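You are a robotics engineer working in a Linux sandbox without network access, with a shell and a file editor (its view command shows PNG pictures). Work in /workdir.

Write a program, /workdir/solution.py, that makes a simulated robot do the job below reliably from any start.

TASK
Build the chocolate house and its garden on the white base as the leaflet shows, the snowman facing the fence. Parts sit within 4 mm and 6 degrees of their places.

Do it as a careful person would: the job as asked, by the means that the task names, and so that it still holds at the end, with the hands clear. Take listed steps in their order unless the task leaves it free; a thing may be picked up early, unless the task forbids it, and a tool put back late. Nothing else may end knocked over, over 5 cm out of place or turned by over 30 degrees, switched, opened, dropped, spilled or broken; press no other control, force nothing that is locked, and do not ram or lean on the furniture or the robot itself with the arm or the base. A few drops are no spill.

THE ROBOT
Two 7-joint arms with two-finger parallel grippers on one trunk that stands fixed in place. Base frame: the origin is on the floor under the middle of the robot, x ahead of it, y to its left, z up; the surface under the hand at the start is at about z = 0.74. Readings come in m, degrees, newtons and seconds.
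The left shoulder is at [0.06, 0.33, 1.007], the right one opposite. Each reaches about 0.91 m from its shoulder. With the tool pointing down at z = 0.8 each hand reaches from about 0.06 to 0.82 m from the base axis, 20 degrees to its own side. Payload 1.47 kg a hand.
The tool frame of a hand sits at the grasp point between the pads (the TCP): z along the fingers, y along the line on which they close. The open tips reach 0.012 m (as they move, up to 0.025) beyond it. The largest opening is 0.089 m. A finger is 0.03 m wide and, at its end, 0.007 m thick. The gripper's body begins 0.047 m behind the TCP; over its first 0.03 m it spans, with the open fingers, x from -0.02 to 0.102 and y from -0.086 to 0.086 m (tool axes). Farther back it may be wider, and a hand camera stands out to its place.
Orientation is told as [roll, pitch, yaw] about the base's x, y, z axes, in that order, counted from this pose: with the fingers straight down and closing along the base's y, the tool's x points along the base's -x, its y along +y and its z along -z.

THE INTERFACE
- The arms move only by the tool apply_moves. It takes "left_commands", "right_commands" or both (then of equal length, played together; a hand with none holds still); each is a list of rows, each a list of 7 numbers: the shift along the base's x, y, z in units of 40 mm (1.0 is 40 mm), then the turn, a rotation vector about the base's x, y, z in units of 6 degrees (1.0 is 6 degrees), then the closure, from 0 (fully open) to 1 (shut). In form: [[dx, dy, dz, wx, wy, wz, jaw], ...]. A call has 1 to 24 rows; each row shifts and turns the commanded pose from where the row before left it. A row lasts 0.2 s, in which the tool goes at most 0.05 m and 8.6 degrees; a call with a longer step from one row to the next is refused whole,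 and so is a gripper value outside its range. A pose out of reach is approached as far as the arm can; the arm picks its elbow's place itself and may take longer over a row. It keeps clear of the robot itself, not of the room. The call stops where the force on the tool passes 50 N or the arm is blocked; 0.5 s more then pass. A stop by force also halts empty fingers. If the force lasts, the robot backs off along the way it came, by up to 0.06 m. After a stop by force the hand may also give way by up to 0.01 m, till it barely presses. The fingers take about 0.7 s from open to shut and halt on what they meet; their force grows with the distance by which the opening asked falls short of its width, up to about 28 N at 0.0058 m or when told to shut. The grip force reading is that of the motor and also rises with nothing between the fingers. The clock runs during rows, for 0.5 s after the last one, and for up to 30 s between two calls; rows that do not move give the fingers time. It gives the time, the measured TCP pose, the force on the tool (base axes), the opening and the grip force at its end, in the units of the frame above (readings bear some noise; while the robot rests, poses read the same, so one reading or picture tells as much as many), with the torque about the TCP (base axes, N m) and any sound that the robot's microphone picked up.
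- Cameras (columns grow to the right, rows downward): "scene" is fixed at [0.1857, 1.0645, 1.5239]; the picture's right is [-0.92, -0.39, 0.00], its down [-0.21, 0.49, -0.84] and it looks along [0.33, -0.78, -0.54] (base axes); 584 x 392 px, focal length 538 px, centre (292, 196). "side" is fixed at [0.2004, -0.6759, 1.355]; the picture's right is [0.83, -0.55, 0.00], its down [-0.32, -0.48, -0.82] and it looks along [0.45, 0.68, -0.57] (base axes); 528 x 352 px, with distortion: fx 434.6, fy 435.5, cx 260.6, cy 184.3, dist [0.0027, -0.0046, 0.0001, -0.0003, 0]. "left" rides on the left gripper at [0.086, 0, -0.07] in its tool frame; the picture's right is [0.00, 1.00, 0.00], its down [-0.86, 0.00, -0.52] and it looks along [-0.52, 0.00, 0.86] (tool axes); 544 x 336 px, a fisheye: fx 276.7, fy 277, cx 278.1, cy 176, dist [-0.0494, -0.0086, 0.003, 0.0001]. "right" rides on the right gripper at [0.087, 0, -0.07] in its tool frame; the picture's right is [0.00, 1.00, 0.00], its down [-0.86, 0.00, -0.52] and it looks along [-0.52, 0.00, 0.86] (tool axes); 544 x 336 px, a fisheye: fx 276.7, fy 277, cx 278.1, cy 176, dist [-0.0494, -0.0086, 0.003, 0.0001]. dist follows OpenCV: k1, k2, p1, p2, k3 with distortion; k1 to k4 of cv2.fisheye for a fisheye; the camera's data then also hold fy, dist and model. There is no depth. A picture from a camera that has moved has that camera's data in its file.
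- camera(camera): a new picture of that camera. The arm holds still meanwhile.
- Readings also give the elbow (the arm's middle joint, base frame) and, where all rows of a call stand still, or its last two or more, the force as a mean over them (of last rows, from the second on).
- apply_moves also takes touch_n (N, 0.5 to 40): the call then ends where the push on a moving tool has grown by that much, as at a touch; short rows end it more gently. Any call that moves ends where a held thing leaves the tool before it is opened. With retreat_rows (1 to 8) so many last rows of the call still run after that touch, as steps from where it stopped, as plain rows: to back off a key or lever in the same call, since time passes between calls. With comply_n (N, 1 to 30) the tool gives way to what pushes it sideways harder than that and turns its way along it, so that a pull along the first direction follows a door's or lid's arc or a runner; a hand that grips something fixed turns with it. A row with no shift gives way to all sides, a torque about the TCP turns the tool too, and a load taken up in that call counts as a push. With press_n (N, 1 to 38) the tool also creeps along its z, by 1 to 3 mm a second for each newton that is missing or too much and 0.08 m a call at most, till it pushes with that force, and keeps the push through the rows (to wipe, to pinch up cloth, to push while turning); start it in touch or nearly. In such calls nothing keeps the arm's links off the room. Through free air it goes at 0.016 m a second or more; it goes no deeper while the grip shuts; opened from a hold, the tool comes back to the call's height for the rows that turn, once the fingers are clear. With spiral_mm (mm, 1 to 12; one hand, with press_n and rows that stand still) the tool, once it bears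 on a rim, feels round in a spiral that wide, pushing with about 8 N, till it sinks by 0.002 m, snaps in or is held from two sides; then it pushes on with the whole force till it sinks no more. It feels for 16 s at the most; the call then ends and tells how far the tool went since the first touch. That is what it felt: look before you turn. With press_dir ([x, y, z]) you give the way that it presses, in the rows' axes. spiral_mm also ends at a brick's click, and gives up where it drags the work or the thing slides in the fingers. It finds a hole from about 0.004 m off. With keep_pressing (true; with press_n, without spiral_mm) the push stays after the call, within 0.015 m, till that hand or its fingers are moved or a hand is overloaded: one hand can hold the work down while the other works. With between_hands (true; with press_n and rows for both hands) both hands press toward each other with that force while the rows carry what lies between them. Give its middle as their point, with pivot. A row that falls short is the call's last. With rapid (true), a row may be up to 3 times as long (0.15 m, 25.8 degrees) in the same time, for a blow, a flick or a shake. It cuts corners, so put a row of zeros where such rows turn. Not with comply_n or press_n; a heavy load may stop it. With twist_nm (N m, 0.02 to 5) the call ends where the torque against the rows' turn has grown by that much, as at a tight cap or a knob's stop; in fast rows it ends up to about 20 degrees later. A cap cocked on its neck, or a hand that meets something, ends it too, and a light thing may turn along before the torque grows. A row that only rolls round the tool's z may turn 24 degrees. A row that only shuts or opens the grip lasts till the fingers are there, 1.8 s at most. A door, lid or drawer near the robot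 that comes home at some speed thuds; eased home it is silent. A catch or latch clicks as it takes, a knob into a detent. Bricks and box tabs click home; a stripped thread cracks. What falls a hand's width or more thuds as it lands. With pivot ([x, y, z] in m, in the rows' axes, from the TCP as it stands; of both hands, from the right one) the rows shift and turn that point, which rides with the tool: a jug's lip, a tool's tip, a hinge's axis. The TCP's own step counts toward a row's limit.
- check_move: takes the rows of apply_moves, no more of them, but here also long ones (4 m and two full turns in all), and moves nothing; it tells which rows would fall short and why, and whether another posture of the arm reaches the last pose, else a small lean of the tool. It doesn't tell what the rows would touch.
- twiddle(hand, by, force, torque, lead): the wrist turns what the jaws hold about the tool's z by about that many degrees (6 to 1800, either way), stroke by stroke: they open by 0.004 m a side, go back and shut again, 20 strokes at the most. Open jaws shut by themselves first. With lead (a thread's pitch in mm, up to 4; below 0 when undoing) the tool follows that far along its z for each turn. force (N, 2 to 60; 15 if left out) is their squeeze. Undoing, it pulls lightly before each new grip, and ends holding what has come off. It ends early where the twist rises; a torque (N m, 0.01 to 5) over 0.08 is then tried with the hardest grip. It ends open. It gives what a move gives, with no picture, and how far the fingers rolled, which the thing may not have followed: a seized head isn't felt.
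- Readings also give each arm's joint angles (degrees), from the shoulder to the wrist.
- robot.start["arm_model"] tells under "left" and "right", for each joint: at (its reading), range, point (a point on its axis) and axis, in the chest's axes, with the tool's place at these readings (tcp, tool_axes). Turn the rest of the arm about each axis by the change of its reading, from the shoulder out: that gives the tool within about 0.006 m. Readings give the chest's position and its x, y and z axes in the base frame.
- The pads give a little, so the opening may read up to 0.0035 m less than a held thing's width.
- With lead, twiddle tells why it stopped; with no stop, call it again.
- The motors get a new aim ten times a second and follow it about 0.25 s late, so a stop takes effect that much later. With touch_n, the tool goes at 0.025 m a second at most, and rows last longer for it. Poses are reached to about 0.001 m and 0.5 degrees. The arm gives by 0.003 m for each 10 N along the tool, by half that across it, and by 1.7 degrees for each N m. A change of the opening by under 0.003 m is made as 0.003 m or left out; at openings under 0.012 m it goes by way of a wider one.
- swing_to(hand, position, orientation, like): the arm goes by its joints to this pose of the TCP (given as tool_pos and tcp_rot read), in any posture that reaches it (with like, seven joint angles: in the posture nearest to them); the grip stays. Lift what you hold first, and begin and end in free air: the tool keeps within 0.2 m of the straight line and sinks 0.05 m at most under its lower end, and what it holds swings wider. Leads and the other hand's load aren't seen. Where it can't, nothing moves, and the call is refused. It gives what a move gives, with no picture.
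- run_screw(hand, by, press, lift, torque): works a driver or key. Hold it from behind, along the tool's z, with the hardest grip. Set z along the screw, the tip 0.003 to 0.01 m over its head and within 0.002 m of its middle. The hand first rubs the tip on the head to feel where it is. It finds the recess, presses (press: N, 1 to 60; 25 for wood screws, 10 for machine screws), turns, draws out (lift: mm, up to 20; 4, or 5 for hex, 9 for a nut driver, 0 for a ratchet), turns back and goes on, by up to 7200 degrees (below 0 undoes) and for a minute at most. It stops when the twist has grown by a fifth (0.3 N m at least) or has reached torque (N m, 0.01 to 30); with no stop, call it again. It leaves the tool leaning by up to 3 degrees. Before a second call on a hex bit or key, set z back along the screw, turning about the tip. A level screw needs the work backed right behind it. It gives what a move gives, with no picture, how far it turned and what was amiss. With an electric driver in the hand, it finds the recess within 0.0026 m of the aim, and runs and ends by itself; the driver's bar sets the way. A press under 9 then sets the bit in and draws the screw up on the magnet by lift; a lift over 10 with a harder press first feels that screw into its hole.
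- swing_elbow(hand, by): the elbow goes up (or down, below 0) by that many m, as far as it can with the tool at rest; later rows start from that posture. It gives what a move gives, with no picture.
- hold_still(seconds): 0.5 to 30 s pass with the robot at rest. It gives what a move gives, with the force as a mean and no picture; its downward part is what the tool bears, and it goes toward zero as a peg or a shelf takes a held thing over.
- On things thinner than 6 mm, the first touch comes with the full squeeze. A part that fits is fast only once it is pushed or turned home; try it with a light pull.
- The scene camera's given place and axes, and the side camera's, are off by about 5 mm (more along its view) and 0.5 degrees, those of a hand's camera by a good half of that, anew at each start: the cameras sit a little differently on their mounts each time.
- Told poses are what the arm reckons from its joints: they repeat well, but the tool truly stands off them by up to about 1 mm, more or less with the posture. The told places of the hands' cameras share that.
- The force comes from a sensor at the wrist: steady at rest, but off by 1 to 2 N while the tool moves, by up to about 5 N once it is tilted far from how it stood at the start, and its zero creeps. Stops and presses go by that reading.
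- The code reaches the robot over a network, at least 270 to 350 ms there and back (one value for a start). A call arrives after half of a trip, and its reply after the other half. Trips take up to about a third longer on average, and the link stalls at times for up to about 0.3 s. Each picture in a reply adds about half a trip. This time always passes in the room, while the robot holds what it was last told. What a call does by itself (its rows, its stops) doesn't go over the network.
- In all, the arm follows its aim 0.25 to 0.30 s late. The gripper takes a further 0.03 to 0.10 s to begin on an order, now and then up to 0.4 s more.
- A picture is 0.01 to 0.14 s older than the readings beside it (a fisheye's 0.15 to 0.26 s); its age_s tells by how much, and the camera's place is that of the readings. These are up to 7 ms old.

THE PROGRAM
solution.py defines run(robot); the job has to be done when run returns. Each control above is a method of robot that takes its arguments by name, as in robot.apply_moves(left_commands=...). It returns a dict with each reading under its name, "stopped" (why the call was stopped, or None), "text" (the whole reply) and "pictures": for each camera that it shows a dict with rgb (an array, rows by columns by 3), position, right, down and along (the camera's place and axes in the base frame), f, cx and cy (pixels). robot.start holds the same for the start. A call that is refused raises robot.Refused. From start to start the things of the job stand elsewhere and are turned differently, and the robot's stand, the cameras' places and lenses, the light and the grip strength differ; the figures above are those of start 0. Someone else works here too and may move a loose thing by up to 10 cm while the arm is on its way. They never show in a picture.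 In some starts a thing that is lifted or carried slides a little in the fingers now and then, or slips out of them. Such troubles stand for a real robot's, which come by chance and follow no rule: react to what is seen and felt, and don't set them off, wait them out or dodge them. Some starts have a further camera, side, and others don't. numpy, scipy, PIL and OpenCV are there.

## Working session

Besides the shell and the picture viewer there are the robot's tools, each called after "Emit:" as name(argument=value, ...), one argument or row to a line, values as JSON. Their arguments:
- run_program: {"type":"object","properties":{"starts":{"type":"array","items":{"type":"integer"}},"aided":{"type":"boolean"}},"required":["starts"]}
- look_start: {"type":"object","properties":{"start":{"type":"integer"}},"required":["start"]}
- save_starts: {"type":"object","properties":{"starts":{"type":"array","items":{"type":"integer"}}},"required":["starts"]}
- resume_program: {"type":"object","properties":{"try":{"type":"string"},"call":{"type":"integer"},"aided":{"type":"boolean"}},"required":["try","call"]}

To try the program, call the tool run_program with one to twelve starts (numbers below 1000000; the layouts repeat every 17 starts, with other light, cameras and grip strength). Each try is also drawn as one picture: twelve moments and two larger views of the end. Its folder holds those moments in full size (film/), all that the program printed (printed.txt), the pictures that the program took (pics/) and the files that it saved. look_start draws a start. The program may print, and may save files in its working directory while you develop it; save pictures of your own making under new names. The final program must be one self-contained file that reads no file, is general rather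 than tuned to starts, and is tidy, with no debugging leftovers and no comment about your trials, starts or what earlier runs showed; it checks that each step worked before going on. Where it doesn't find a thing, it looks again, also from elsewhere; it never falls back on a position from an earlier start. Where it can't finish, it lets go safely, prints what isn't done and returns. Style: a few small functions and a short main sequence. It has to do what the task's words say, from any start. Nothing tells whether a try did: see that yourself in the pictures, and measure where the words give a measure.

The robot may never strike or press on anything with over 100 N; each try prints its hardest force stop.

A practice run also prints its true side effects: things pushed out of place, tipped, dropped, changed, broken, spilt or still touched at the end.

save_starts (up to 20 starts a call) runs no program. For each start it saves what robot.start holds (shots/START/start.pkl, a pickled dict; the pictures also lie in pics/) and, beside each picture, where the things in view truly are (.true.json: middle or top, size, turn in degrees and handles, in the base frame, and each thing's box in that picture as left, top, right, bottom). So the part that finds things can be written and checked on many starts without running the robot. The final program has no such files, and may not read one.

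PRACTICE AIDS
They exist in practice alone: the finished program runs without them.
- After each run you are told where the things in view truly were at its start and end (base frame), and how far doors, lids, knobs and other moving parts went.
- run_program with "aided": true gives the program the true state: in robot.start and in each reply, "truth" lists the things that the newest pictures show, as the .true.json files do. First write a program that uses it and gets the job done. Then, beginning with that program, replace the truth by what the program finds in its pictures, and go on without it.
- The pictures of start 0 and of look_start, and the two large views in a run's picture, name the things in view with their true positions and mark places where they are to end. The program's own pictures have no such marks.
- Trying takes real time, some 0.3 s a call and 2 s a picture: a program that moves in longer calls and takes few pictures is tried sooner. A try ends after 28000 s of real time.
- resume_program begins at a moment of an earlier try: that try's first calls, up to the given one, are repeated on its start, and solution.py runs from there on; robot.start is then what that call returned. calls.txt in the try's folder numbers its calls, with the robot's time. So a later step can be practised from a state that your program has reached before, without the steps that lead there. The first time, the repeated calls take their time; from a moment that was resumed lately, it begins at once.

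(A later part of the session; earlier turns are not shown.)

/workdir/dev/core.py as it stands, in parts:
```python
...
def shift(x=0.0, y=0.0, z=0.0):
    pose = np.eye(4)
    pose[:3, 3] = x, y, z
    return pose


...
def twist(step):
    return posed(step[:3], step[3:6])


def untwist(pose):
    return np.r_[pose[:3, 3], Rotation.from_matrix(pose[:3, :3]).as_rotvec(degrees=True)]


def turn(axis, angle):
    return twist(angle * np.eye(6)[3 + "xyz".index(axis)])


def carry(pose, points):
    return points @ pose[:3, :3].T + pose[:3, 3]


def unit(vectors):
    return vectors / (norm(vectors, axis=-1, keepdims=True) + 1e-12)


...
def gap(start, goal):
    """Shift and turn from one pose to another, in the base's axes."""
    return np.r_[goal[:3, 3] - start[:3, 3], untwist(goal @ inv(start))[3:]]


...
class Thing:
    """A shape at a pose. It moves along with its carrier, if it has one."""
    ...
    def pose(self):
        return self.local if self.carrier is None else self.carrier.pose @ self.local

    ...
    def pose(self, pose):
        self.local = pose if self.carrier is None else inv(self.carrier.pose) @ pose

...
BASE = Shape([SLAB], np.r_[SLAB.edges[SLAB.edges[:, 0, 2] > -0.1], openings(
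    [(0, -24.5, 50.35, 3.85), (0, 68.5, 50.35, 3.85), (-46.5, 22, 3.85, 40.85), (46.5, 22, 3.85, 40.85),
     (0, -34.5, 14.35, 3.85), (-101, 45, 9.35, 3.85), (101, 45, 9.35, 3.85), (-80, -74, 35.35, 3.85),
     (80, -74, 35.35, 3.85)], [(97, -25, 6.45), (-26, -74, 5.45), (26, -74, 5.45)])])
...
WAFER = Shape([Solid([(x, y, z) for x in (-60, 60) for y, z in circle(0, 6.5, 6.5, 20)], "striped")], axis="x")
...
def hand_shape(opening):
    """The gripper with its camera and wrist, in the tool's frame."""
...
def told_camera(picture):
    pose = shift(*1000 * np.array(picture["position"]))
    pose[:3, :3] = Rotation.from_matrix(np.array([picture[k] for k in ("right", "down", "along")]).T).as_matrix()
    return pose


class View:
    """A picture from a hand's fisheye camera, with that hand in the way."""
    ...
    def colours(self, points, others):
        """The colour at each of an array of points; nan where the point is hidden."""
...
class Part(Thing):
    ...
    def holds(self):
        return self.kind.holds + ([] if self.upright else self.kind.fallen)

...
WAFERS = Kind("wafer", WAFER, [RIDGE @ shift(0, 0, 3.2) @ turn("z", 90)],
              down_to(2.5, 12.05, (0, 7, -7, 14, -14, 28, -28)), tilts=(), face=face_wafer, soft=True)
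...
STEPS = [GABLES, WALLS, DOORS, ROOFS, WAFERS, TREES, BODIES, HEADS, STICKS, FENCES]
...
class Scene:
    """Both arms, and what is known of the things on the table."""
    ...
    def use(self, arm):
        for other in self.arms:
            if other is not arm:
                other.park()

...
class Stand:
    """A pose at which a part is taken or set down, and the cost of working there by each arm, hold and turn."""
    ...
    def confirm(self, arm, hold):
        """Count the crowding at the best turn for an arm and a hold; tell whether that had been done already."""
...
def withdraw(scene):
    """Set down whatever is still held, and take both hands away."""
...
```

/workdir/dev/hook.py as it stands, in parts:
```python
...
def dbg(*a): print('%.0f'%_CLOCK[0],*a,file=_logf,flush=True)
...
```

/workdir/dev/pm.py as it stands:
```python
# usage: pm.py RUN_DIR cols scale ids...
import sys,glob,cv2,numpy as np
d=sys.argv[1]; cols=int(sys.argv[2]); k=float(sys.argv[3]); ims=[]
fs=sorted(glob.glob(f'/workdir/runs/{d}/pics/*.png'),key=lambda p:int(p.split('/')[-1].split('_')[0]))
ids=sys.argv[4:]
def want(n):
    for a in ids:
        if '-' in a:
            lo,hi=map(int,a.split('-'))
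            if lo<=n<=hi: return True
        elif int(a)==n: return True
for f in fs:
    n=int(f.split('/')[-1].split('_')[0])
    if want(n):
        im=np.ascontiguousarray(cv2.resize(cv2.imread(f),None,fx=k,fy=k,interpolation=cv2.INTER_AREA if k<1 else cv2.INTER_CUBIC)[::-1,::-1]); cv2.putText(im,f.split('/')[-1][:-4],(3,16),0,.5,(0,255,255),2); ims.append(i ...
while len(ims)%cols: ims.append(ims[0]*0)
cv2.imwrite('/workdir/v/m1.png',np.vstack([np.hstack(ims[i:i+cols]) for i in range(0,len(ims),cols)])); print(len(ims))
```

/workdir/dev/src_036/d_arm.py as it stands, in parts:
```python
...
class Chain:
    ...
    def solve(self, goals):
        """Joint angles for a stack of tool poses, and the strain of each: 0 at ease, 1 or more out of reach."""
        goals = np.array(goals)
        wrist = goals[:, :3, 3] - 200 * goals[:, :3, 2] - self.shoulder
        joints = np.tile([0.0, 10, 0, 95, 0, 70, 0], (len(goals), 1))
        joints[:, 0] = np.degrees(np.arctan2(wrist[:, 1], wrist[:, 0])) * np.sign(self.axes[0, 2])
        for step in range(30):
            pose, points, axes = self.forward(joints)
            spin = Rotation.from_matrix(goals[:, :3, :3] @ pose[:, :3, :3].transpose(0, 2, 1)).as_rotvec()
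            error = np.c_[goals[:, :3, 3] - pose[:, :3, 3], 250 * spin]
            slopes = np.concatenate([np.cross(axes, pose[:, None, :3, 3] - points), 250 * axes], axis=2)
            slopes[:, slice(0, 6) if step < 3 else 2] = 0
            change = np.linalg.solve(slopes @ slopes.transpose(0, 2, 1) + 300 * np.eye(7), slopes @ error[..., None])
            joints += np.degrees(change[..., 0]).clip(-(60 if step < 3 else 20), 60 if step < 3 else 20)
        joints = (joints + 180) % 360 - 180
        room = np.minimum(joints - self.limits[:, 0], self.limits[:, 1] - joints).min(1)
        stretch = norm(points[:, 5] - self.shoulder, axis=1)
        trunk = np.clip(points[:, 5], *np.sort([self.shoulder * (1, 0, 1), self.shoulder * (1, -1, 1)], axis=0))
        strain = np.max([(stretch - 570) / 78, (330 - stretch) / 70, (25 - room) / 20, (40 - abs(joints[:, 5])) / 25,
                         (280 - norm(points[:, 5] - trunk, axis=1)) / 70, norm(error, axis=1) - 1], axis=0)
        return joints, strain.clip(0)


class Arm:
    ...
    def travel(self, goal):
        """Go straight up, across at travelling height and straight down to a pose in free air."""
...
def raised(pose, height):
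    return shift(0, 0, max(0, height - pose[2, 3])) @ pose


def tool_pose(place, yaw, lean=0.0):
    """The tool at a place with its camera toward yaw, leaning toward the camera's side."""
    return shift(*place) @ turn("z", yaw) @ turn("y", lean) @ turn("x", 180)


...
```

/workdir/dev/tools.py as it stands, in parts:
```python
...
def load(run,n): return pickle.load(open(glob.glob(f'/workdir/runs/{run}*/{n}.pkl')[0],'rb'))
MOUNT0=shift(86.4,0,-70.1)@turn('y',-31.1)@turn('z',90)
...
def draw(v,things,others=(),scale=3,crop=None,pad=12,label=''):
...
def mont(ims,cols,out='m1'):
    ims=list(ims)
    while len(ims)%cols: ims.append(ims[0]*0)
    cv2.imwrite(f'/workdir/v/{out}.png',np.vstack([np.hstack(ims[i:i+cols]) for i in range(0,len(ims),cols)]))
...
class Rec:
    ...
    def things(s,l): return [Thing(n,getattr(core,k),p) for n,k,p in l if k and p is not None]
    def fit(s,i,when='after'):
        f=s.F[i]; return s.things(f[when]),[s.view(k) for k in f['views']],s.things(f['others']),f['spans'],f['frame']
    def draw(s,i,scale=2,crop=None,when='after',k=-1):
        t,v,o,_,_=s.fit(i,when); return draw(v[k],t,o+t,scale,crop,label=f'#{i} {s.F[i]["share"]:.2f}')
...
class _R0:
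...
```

View /workdir/v/m1.png

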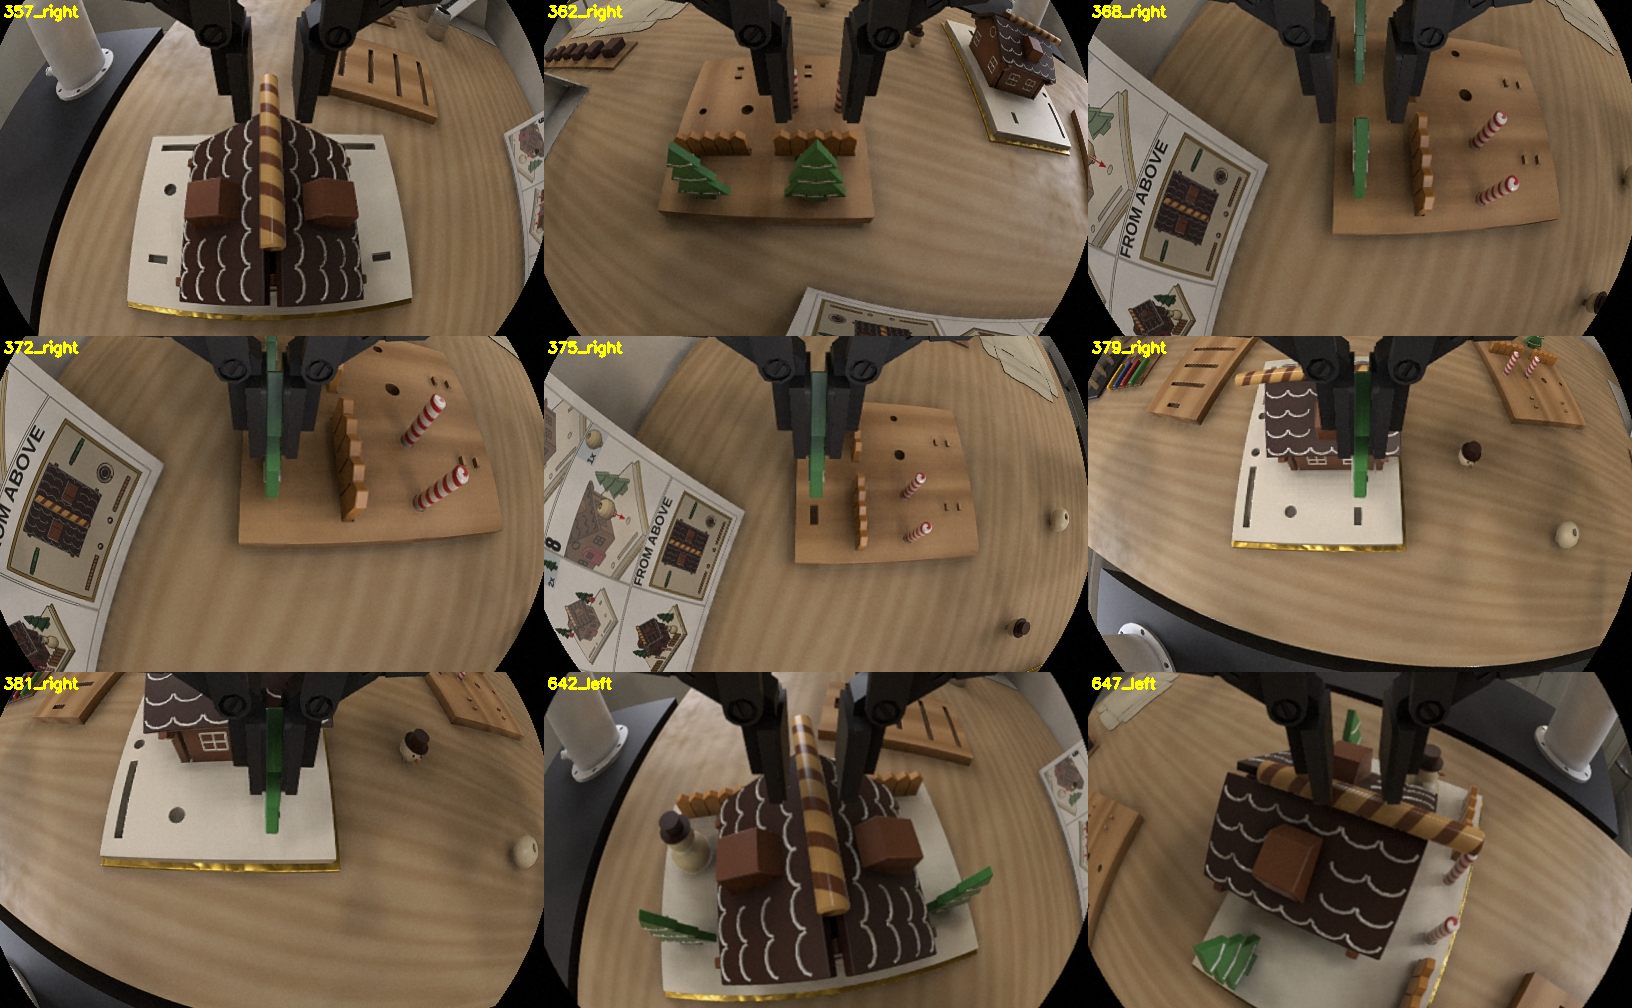

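```bash
cd /workdir; python3 dev/pm.py 036_start66 3 1 332-357; sed -n 296,335p runs/036_start66/calls.txt | tr '\n' ';'
```

```text
9
296 641.1 s camera;297 643.2 s apply_moves;298 645.0 s apply_moves;299 645.4 s camera;300 648.0 s apply_moves;301 650.7 s swing_to;302 653.1 s apply_moves;303 653.4 s camera;304 657.3 s apply_moves;305 657.7 s camera;306 660.0 s apply_moves;307 665.6 s apply_moves;308 666.7 s apply_moves;309 667.9 s apply_moves;310 670.2 s apply_moves;311 670.5 s camera;312 674.2 s apply_moves;313 677.8 s swing_to;314 679.9 s apply_moves;315 681.3 s apply_moves;316 681.6 s camera;317 684.8 s apply_moves;318 687.8 s swing_to;319 689.8 s apply_moves;320 692.6 s apply_moves;321 692.9 s camera;322 697.3 s apply_moves;323 698.5 s apply_moves;324 699.8 s hold_still;325 700.1 s camera;326 702.3 s apply_moves;327 704.1 s apply_moves;328 704.5 s camera;329 707.3 s apply_moves;330 709.2 s swing_to;331 710.8 s apply_moves;332 711.2 s camera;333 716.9 s apply_moves;334 717.3 s camera;335 719.4 s apply_moves;
```

View /workdir/v/m1.png

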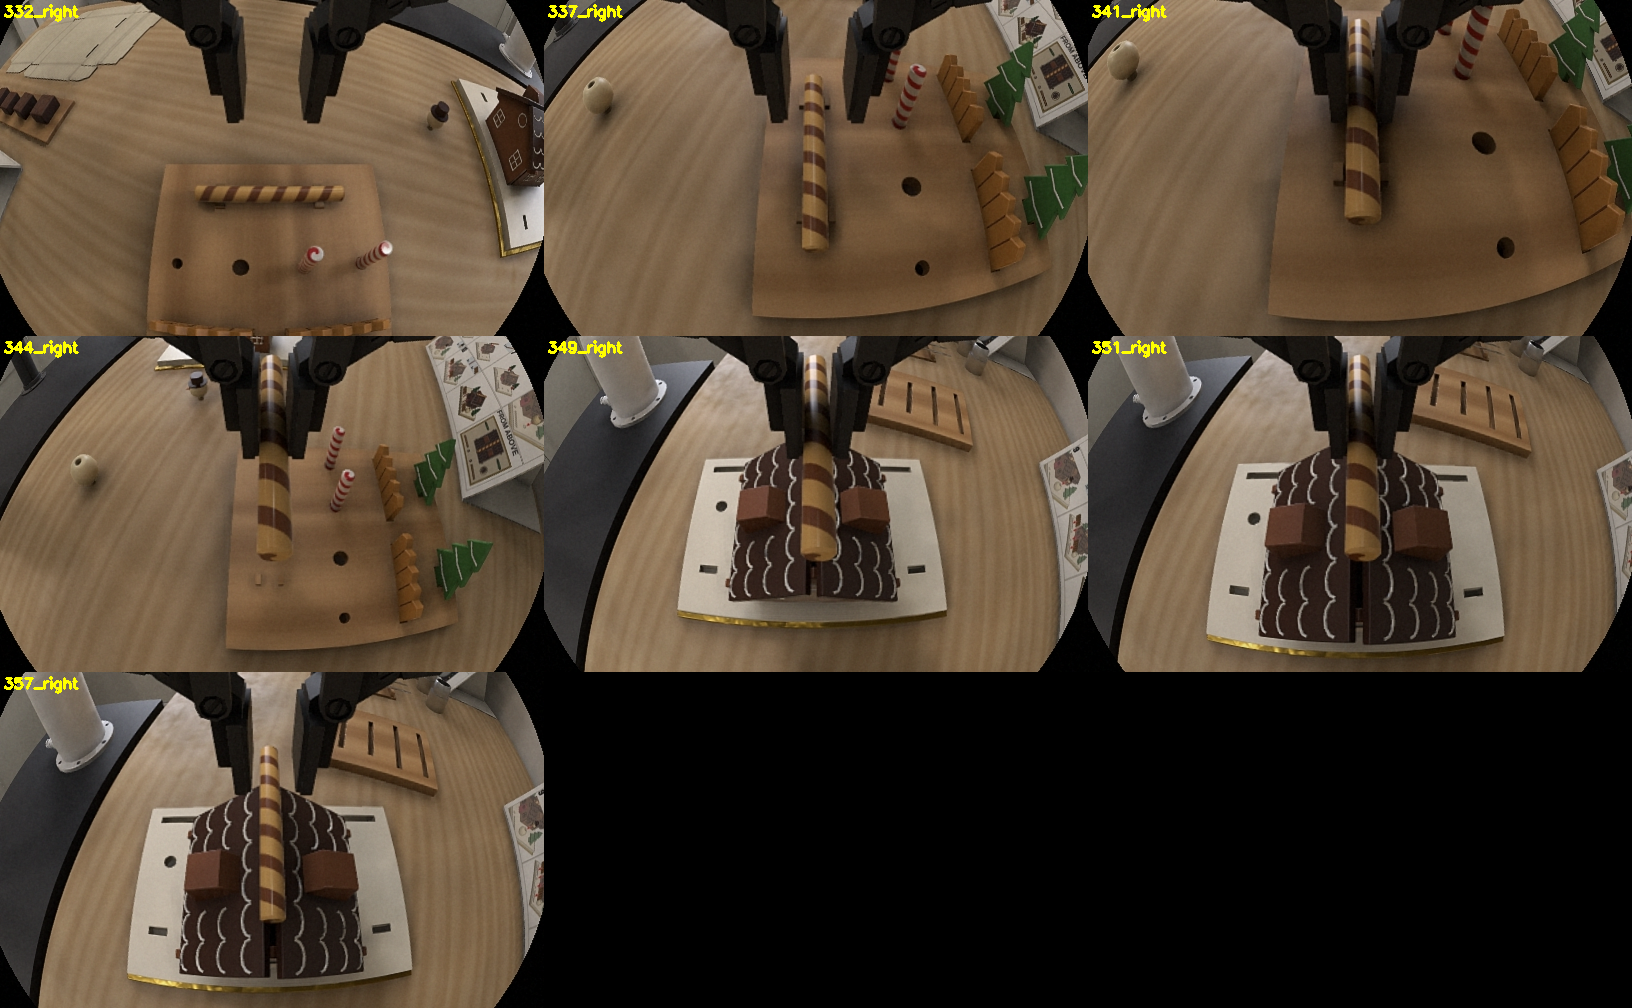

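```bash
cd /workdir; cat >> dev/tools.py <<'E'
def picview(d,n,width=21,corr=np.eye(4)):
    j=glob.glob(f'/workdir/runs/{d}/pics/{n:03d}_*.json')[0]
    p=json.load(open(j)); p['rgb']=cv2.imread(j[:-4]+'png')[:,:,::-1]; cam=told_camera(p); hand=cam@inv(MOUNT0)
    v=View(p,cam@corr,Thing('hand',hand_shape(width),hand)); v.told=cam; return v
def corr_from(d,ns,B,width=21):
    cs=[]
    for n in ns:
        v=picview(d,n,width); b=Thing('base',BASE,B); fit(b,[v],[],(8,8,6,0,0,2)); s=fit(b,[v],[],(2,2,2,1,1,1))
        cs.append(untwist(inv(v.told)@B@inv(b.pose)@v.told))
    return twist(np.median(cs,0)),np.array(cs)
E
cat > dev/t_w66.py <<'E'
from tools import *
d='036_start66'; B=shift(421,146.5,756)@turn('z',-169.5)
C,cs=corr_from(d,[60,67,73,80,86,89],B); print(cs)
import matplotlib; matplotlib.use('Agg')
E
python3 -c "import matplotlib" ; sed -i '$d' dev/t_w66.py; cat >> dev/t_w66.py <<'E'
hold=WAFERS.holds[0]; ims=[]
for n in (341,344,349,351,357):
    v=picview(d,n,12 if n<357 else 19,C); 
    w=Thing('wafer',WAFER,v.hand.pose@inv(hold.pose)) if n<357 else Thing('wafer',WAFER,B@WAFERS.seats[0])
    print(n,untwist(inv(B@WAFERS.seats[0])@w.pose))
    along=np.arange(-180,181)
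    toward = unit((carry(inv(w.pose), v.camera[:3, 3]) - WAFER.middle) * (0, 1, 1))
    line = carry(w.pose, np.outer(along, (1, 0, 0)) + WAFER.middle + 6.5 * toward)
    level = np.log(v.colours(line, [])[:, 1] + 8)
    dark = np.nan_to_num(np.minimum(np.roll(level, 9), np.roll(level, -9)) - level).clip(0, 0.3) / 0.3
    striped = np.mean([np.roll(ndimage.gaussian_filter1d(dark, 2), x) for x in range(-49, 47, 19)], axis=0)
    print(along[striped.argmax()],striped.max(),striped[abs(along)<12].max(),along[abs(along)<12][striped[abs(along)<12].argmax()])
    print(dark[180-90:180+91:3].round(1))
    ims.append(draw(v,[w],[],2,(300,600),label=str(n)))
mont(ims,5)
E
dev/py dev/t_w66.py
```

```text
[[ 2.9  -3.9  -1.51 -0.13  0.16 -0.13]
 [ 3.71 -4.31 -1.69 -0.27  0.16 -0.16]
 [ 3.93 -3.74 -1.28 -0.31  0.04 -0.18]
 [ 2.87 -3.56 -0.95 -0.18  0.06 -0.23]
 [ 2.78 -3.69 -1.27 -0.2   0.09 -0.26]
 [ 3.6  -3.31 -1.81 -0.15 -0.03 -0.08]]
341 [338.59  77.81 -93.25   0.08  -0.02   5.57]
17 0.5429192 0.47155246 -1
[0.  0.  0.  0.  0.  0.  0.1 0.  0.  0.  0.  0.  0.  0.  0.  0.  0.  0.  0.  0.  0.  0.  0.  0.  0.  0.  0.  0.  0.  0.  0.  0.  1.  1.  1.  0.  0.  0.  0.  1.  1.  0.3
 0.  0.  0.  1.  1.  1.  0.  0.  0.  1.  0.4 0.1 0.  0.  0.  0.  0.  0.  0. ]
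344 [338.73  77.5   20.25   0.07  -0.01   5.54]
18 0.4903542 0.48760197 -1
[0.  0.  0.  0.  0.  0.  0.  0.  0.  0.  0.  0.  0.  0.  0.  0.1 0.  0.  0.  0.  0.1 0.  0.  0.  0.  0.  0.  0.  0.  0.  0.  0.  0.9 1.  1.  0.  0.  0.  0.  1.  1.  0.5
 0.  0.  0.  1.  1.  1.  0.  0.  0.  0.2 0.  0.  0.  0.  0.  0.2 0.  0.  0. ]
349 [-1.74  0.96 57.1  -0.26 -0.12  0.08]
38 0.6382912 0.49539828 -1
[0.  0.  0.  0.  0.  0.  0.1 0.  0.  0.  0.  0.  0.  0.  0.1 0.2 0.  0.  0.  0.  0.  0.  0.  0.  0.  0.  0.  0.  0.  0.  0.  0.  1.  1.  0.8 0.  0.  0.  0.  1.  1.  1.
 0.  0.  0.  1.  1.  1.  0.  0.  0.  0.  0.8 1.  1.  0.  0.  0.  0.  0.5 0. ]
351 [-30.    -0.38  32.11   0.26  -0.18   0.46]
38 0.5300548 0.49272957 -1
[0.  0.  0.  0.  0.  0.  0.  0.  0.  0.1 0.  0.  0.  0.  0.1 0.2 0.  0.  0.  0.  0.  0.  0.  0.  0.  0.  0.  0.  0.  0.  0.  0.  1.  1.  1.  0.  0.  0.  0.  1.  1.  1.
 0.  0.  0.  1.  1.  1.  0.  0.  0.  0.  0.1 0.  0.5 0.  0.2 0.  0.  0.  0. ]
357 [ 0.  0.  0.  0.  0. -0.]
-28 0.9153479 0.9119604 -9
[0.  0.  0.  0.  0.  1.  1.  0.9 0.  0.  0.  1.  1.  1.  0.  0.  0.  1.  1.  1.  0.  0.  0.  0.6 1.  1.  0.  0.  0.  0.  1.  1.  0.  0.  0.  0.  1.  1.  0.  0.  0.  0.
 1.  1.  1.  0.  0.  0.  0.  0.  0.  0.  0.  0.  0.  0.  0.  0.  0.  0.  0. ]Traceback (most recent call last):
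  File "<string>", line 1, in <module>
    import matplotlib
ModuleNotFoundError: No module named 'matplotlib'
```

View /workdir/v/m1.png

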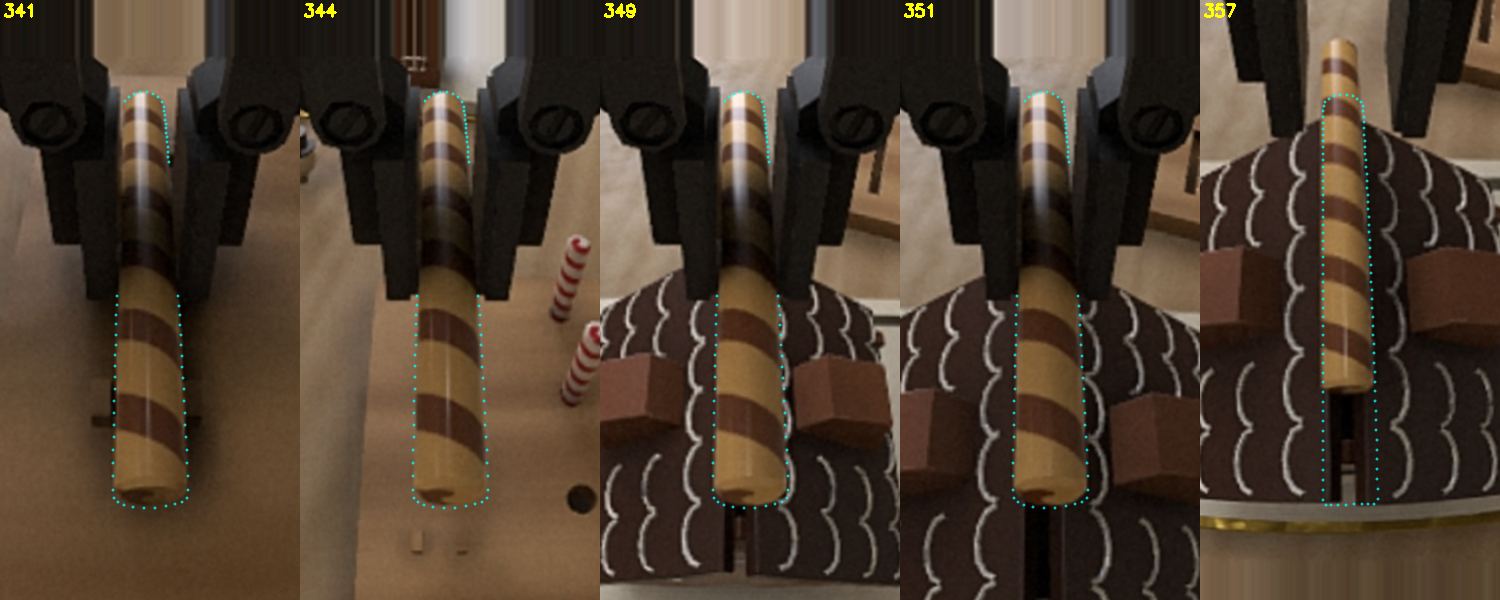

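```bash
cd /workdir; python3 dev/pm.py 036_start72 3 1 796-806; cp v/m1.png v/m2.png; grep camera runs/036_start61/calls.txt | awk '$2>900' | awk '{printf "%s:%s ",$1,$2}'; echo; ls runs/036_start61/pics | grep png | sort -n | tail -n 100 | tr '\n' ' '
```

```text
3
418:900.2 422:907.3 424:913.2 430:926.1 445:973.0 450:982.8 455:991.9 470:1047.5 475:1057.2 480:1066.3 494:1117.2 499:1127.0 504:1135.9 519:1188.5 524:1198.1 529:1207.2 544:1262.2 549:1271.8 554:1280.8 569:1335.2 574:1344.8 579:1354.1 594:1410.7 599:1420.3 604:1429.4 619:1492.5 624:1502.2 629:1511.5 644:1573.5 649:1583.2 654:1592.3 669:1652.8 674:1662.5 679:1671.7 694:1730.8 699:1740.5 704:1749.6 719:1807.7 724:1817.4 729:1826.5 744:1884.1 749:1894.0 754:1903.2 769:1962.0 774:1971.6 779:1980.8 794:2040.1 799:2049.9 804:2059.1 819:2119.2 824:2128.8 829:2138.1 844:2202.5 849:2212.1 854:2221.1 869:2283.4 874:2293.1 879:2302.4 894:2358.4 899:2368.1 904:2377.2 919:2436.5 924:2446.2 929:2455.3 944:2509.9 949:2519.5 954:2528.7 969:2587.1 974:2596.7 979:2605.9 994:2664.9 999:2674.6 1004:2683.8 1019:2737.4 1024:2747.2 1029:2756.4 
366_left.png 371_left.png 375_left.png 378_left.png 384_left.png 386_left.png 393_left.png 398_left.png 404_left.png 408_left.png 411_left.png 415_left.png 417_left.png 423_left.png 429_right.png 434_right.png 438_right.png 441_right.png 446_right.png 448_right.png 453_right.png 458_right.png 463_right.png 468_right.png 471_right.png 475_right.png 477_right.png 483_right.png 499_right.png 504_right.png 510_right.png 526_right.png 531_right.png 536_right.png 551_right.png 556_right.png 561_right.png 577_right.png 582_right.png 587_right.png 603_right.png 608_right.png 613_right.png 629_right.png 634_right.png 639_right.png 655_right.png 660_right.png 665_right.png 681_right.png 686_right.png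 691_right.png 707_right.png 712_right.png 717_right.png 733_right.png 738_right.png 743_right.png 759_right.png 764_right.png 769_right.png 785_right.png 790_right.png 795_right.png 810_right.png 816_right.png 821_right.png 836_right.png 841_right.png 846_right.png 862_right.png 867_right.png 872_right.png 888_right.png 893_right.png 898_right.png 913_right.png 918_right.png 924_right.png 939_right.png 944_right.png 949_right.png 965_right.png 970_right.png 975_right.png 990_right.png 995_right.png 1000_right.png 1016_right.png 1021_right.png 1026_right.png 1041_right.png 1046_right.png 1052_right.png 1067_right.png 1072_right.png 1077_right.png 1093_right.png 1098_right.png 1103_right.png 
```

View /workdir/v/m2.png

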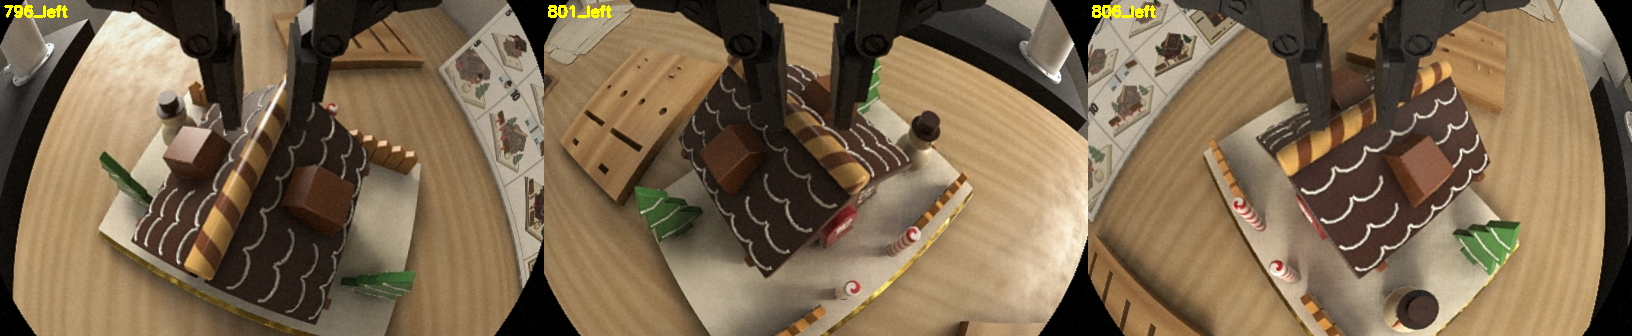

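View /workdir/runs/036_start61/film.png

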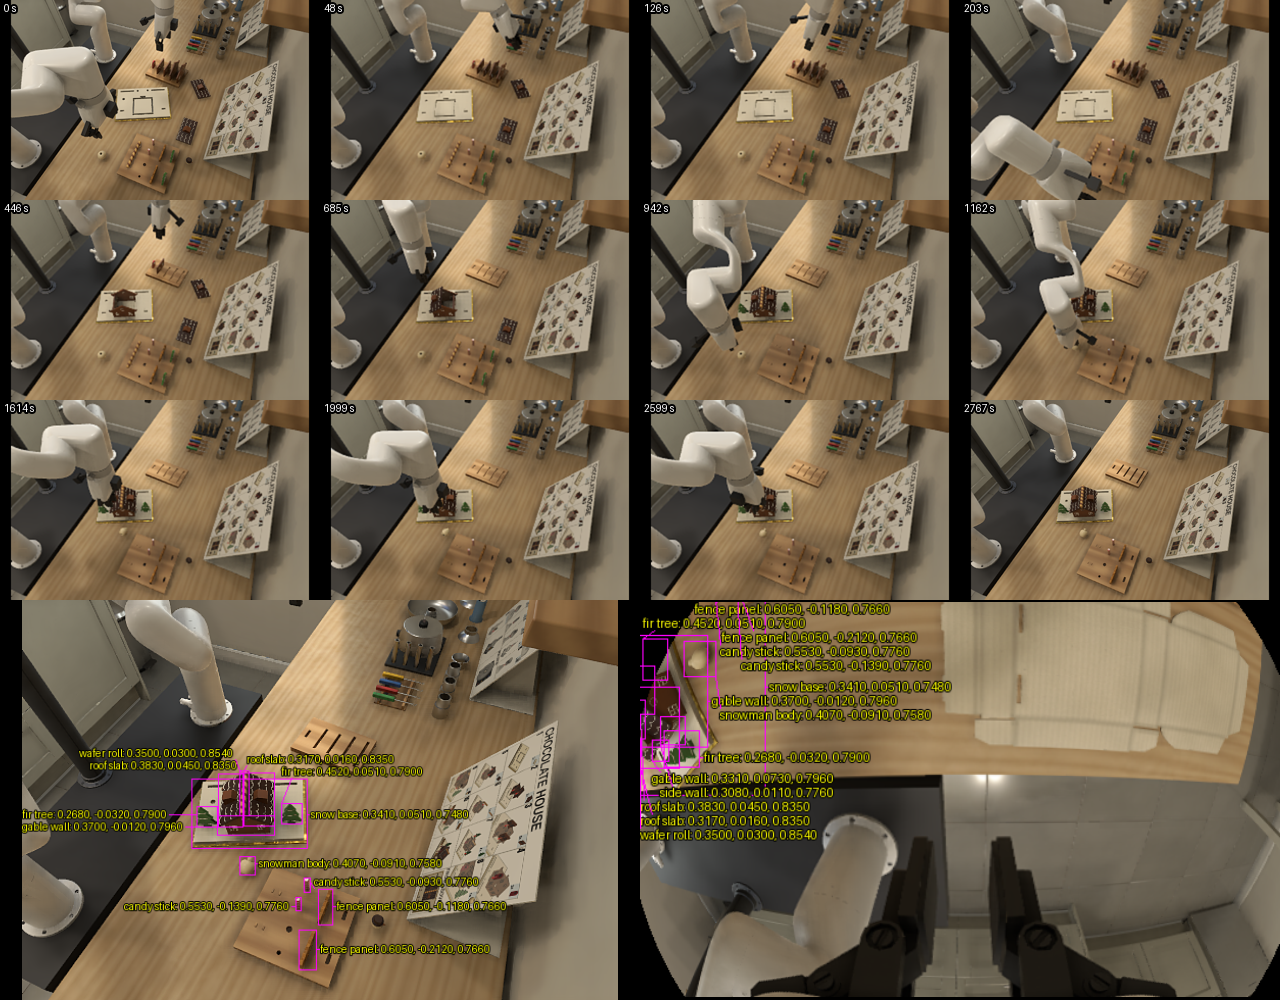

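```bash
cd /workdir; python3 dev/pm.py 036_start61 4 0.75 483-587; sed -n 425,500p runs/036_start61/calls.txt | awk '{printf "%s:%s:%s ",$1,$2,$4}'; for n in 483 499 504 510 526 531 536 551 556 561; do python3 -c "
import json;p=json.load(open('runs/036_start61/pics/${n}_right.json'));print($n,p['position'],p['along'])"; done
```

```text
16
425:915.4:apply_moves 426:921.3:apply_moves 427:922.3:apply_moves 428:923.6:apply_moves 429:925.8:apply_moves 430:926.1:camera 431:932.7:apply_moves 432:935.4:swing_to 433:939.2:swing_to 434:941.9:apply_moves 435:946.4:apply_moves 436:952.1:apply_moves 437:953.5:apply_moves 438:958.4:apply_moves 439:960.7:apply_moves 440:963.2:apply_moves 441:966.2:swing_to 442:969.3:swing_to 443:971.2:apply_moves 444:972.7:apply_moves 445:973.0:camera 446:975.6:apply_moves 447:979.1:swing_to 448:981.0:apply_moves 449:982.5:apply_moves 450:982.8:camera 451:985.3:apply_moves 452:988.1:swing_to 453:990.0:apply_moves 454:991.5:apply_moves 455:991.9:camera 456:1006.4:apply_moves 457:1009.7:swing_to 458:1013.5:swing_to 459:1016.2:apply_moves 460:1021.0:apply_moves 461:1026.6:apply_moves 462:1027.9:apply_moves 463:1032.8:apply_moves 464:1035.0:apply_moves 465:1037.6:apply_moves 466:1040.6:swing_to 467:1043.8:swing_to 468:1045.7:apply_moves 469:1047.1:apply_moves 470:1047.5:camera 471:1050.0:apply_moves 472:1053.4:swing_to 473:1055.3:apply_moves 474:1056.8:apply_moves 475:1057.2:camera 476:1059.7:apply_moves 477:1062.6:swing_to 478:1064.4:apply_moves 479:1065.9:apply_moves 480:1066.3:camera 481:1080.0:apply_moves 482:1083.2:swing_to 483:1086.2:swing_to 484:1088.1:apply_moves 485:1092.9:apply_moves 486:1097.7:apply_moves 487:1102.5:apply_moves 488:1104.8:apply_moves 489:1107.3:apply_moves 490:1110.3:swing_to 491:1113.5:swing_to 492:1115.4:apply_moves 493:1116.9:apply_moves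 494:1117.2:camera 495:1119.9:apply_moves 496:1123.3:swing_to 497:1125.2:apply_moves 498:1126.7:apply_moves 499:1127.0:camera 500:1129.5:apply_moves 483 [0.5308, 0.0857, 0.9335] [-0.4774, -0.2094, -0.8533]
499 [0.4678, -0.2267, 0.9648] [-0.4156, 0.3038, -0.8573]
504 [0.4073, -0.0906, 0.965] [-0.0511, -0.5161, -0.855]
510 [0.3125, -0.1678, 0.9644] [0.5129, -0.0521, -0.8569]
526 [0.4857, -0.2045, 0.9642] [-0.43, 0.288, -0.8557]
531 [0.4191, -0.0709, 0.965] [-0.0335, -0.5096, -0.8597]
536 [0.3272, -0.1521, 0.9638] [0.5178, -0.0261, -0.8551]
551 [0.4833, -0.1615, 0.9641] [-0.4488, 0.2472, -0.8587]
556 [0.4065, -0.0331, 0.964] [0.0126, -0.5183, -0.8551]
561 [0.3228, -0.1219, 0.9646] [0.5153, 0.0059, -0.8569]
```

View /workdir/v/m1.png

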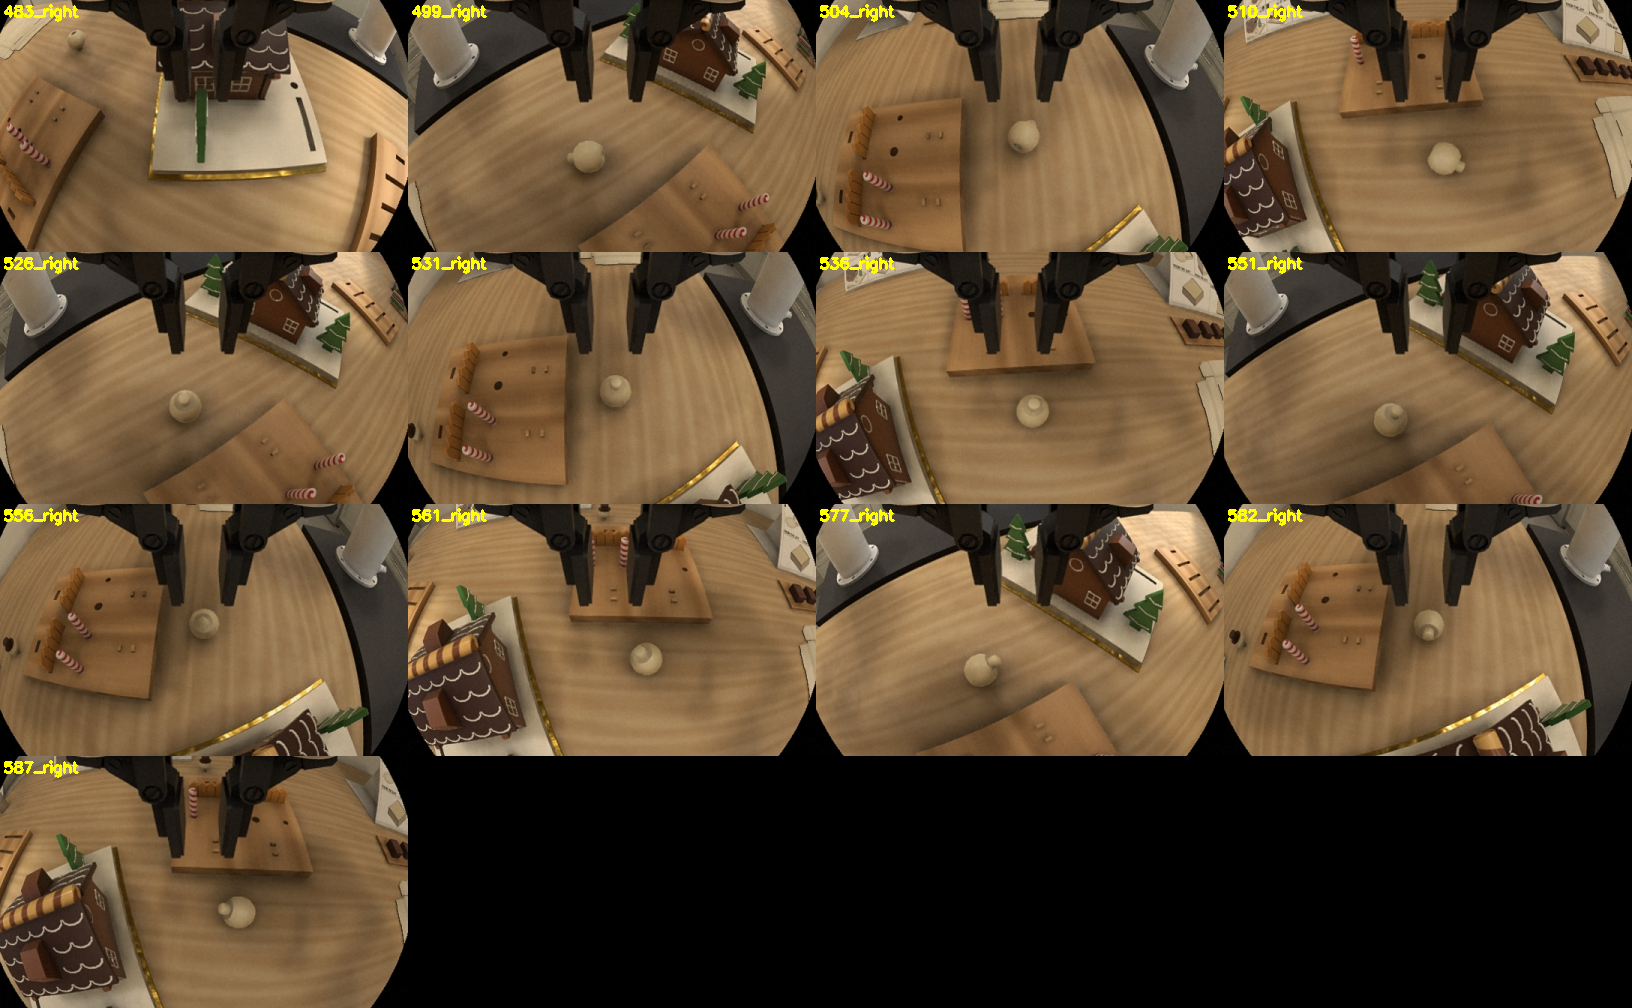

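```bash
cd /workdir; cat > dev/t_near.py <<'E'
from tools import *
def scene_for(x,y,yaw,upto):
    sc=Scene(_R0(0)) if False else Scene(tools_R0)
    sc.base.pose=shift(x,y,756)@turn('z',yaw)
    for k in STEPS[:STEPS.index(upto)]:
        for s in k.seats: p=Part(k,s,sc.base); p.seat=s; sc.things.append(p)
    return sc
import tools; tools_R0=tools._R0(0)
for x,y,yaw in ((341,51,-156),(330,100,-170),(330,50,-7),(320,0,180),(320,0,0)):
    out=[]
    for k in STEPS:
        sc=scene_for(x,y,yaw,k); p=Part(k,shift(500,-250,740)); sc.things.append(p)
        for s in k.seats:
            st=Stand(sc,p,sc.base,s,final=True)
            while True:
                c=st.costs.min(2); a,h=np.unravel_index(c.argmin(),c.shape)
                if c[a,h]==np.inf or st.confirm(a,h): break
            out.append('%s %.1f'%(k.name[-4:],c[a,h]))
    print((x,y,yaw),' '.join(out))
E
dev/py dev/t_near.py
cat > dev/x_near.py <<'E'


def experiment(R):
    sc=Scene(R)
    for arm in sc.arms:
        sc.use(arm); arm.opening=40
        for x,y in ((240,-30),(215,0),(190,0),(190,100),(170,50),(215,-80)):
            for yaw in (0,90,180,270):
                pose=tool_pose((x,y*arm.sign,835),yaw*arm.sign)
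                j,s=arm.chain.solve([pose,raised(pose,1000)])
                if s.max()>=1: dbg('skip',arm.side,x,y,yaw,s); continue
                try:
                    arm.travel(pose)
                    t=R.check_move(**{arm.side+'_commands':[[0,0,-1.7,0,0,0,.55]]})['text']
                    dbg('OK',arm.side,x,y,yaw,s,gap(arm.pose,pose),np.array(R.last[arm.side+'_joint angles'])-j[0],t[:150].replace('\n',' '))
                except Trouble as e: dbg('BAD',arm.side,x,y,yaw,s,e,gap(arm.pose,pose))
    withdraw(sc)
E
sed -i 's/(280 - norm(points\[:, 5\] - trunk, axis=1)) \/ 70/(280 - norm(points[:, 5] - trunk, axis=1)) \/ 200/' src/d_arm.py; grep -n "trunk" src/d_arm.py; dev/build.sh dev/hook.py dev/x_near.py
```

```text
(341, 51, -156) able 0.2 able 0.2 wall 0.1 wall 1.2 door 2.2 roof 1.1 roof 0.1 afer 1.0 tree 0.0 tree 0.9 body inf head 0.4 tick 0.3 tick 1.3 ence 0.1 ence inf
(330, 100, -170) able 0.2 able 0.2 wall 0.1 wall 1.3 door 1.8 roof 1.0 roof 0.1 afer 1.0 tree 0.0 tree 1.0 body inf head 0.5 tick 0.1 tick 0.7 ence 0.1 ence inf
(330, 50, -7) able 0.2 able 0.2 wall 1.7 wall 0.1 door 1.9 roof 0.1 roof 1.2 afer 1.0 tree 0.9 tree 0.0 body 0.5 head 0.0 tick 0.6 tick 0.1 ence inf ence 0.6
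(320, 0, 180) able 0.2 able 0.2 wall 0.1 wall inf door 1.7 roof inf roof 0.1 afer 1.2 tree 0.0 tree 1.5 body inf head 0.5 tick 0.1 tick 0.4 ence 0.1 ence 2.7
(320, 0, 0) able 0.2 able 0.2 wall inf wall 0.1 door 1.7 roof 0.1 roof inf afer 1.2 tree 1.5 tree 0.0 body 0.5 head 0.0 tick 0.4 tick 0.1 ence inf ence 0.6
51:        trunk = np.clip(points[:, 5], *np.sort([self.shoulder * (1, 0, 1), self.shoulder * (1, -1, 1)], axis=0))
53:                         (280 - norm(points[:, 5] - trunk, axis=1)) / 200, norm(error, axis=1) - 1], axis=0)
1962 solution.py
```

Emit:
run_program(
  starts=[62],
)

```text
start 62: the program ran to its end; ended at 413 s after 164 calls; force stops 0; side effects: none; picture: runs/037_start62/film.png
truly, at the start (base frame, m): snow base middle [0.608, 0.012, 0.748], turned -85.0 degrees; gable wall middle [0.646, 0.248, 0.796], turned -98.0 degrees; gable wall middle [0.605, 0.254, 0.796], turned -98.0 degrees; side wall middle [0.563, 0.259, 0.776], turned -98.0 degrees; side wall middle [0.521, 0.265, 0.776], turned -98.0 degrees; door slab middle [0.48, 0.271, 0.774], turned -98.0 degrees; fir tree middle [0.648, -0.22, 0.79], turned -76.0 degrees; fir tree middle [0.67, -0.311, 0.79], turned -76.0 degrees; fence panel middle [0.605, -0.231, 0.766], turned -76.0 degrees; fence panel middle [0.628, -0.322, 0.766], turned -76.0 degrees; roof slab middle [0.77, -0.075, 0.755], turned -180.0 degrees; candy stick middle [0.548, -0.219, 0.776], turned -76.0 degrees; roof slab middle [0.769, 0.087, 0.755], turned -179.0 degrees; candy stick middle [0.56, -0.264, 0.776], turned -76.0 degrees; wafer roll middle [0.509, -0.303, 0.762], turned 14.0 degrees; snowman body middle [0.744, -0.332, 0.759], turned 173.0 degrees
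truly, at the end (base frame, m): snow base middle [0.608, 0.012, 0.748], turned -85.0 degrees; gable wall middle [0.646, 0.248, 0.796], turned -98.0 degrees; gable wall middle [0.605, 0.254, 0.796], turned -98.0 degrees; side wall middle [0.563, 0.259, 0.776], turned -98.0 degrees; side wall middle [0.521, 0.265, 0.776], turned -98.0 degrees; door slab middle [0.48, 0.271, 0.774], turned -98.0 degrees; fir tree middle [0.648, -0.22, 0.79], turned -76.0 degrees; fir tree middle [0.67, -0.311, 0.79], turned -76.0 degrees; fence panel middle [0.605, -0.231, 0.766], turned -76.0 degrees; fence panel middle [0.628, -0.322, 0.766], turned -76.0 degrees; roof slab middle [0.77, -0.075, 0.755], turned -180.0 degrees; candy stick middle [0.548, -0.219, 0.776], turned -76.0 degrees; roof slab middle [0.769, 0.087, 0.755], turned -179.0 degrees; candy stick middle [0.56, -0.264, 0.776], turned -76.0 degrees; wafer roll middle [0.509, -0.303, 0.762], turned 14.0 degrees; snowman body middle [0.744, -0.332, 0.759], turned 173.0 degrees

calls 164 pics 0 sim 413 real 569 cpu 5
```

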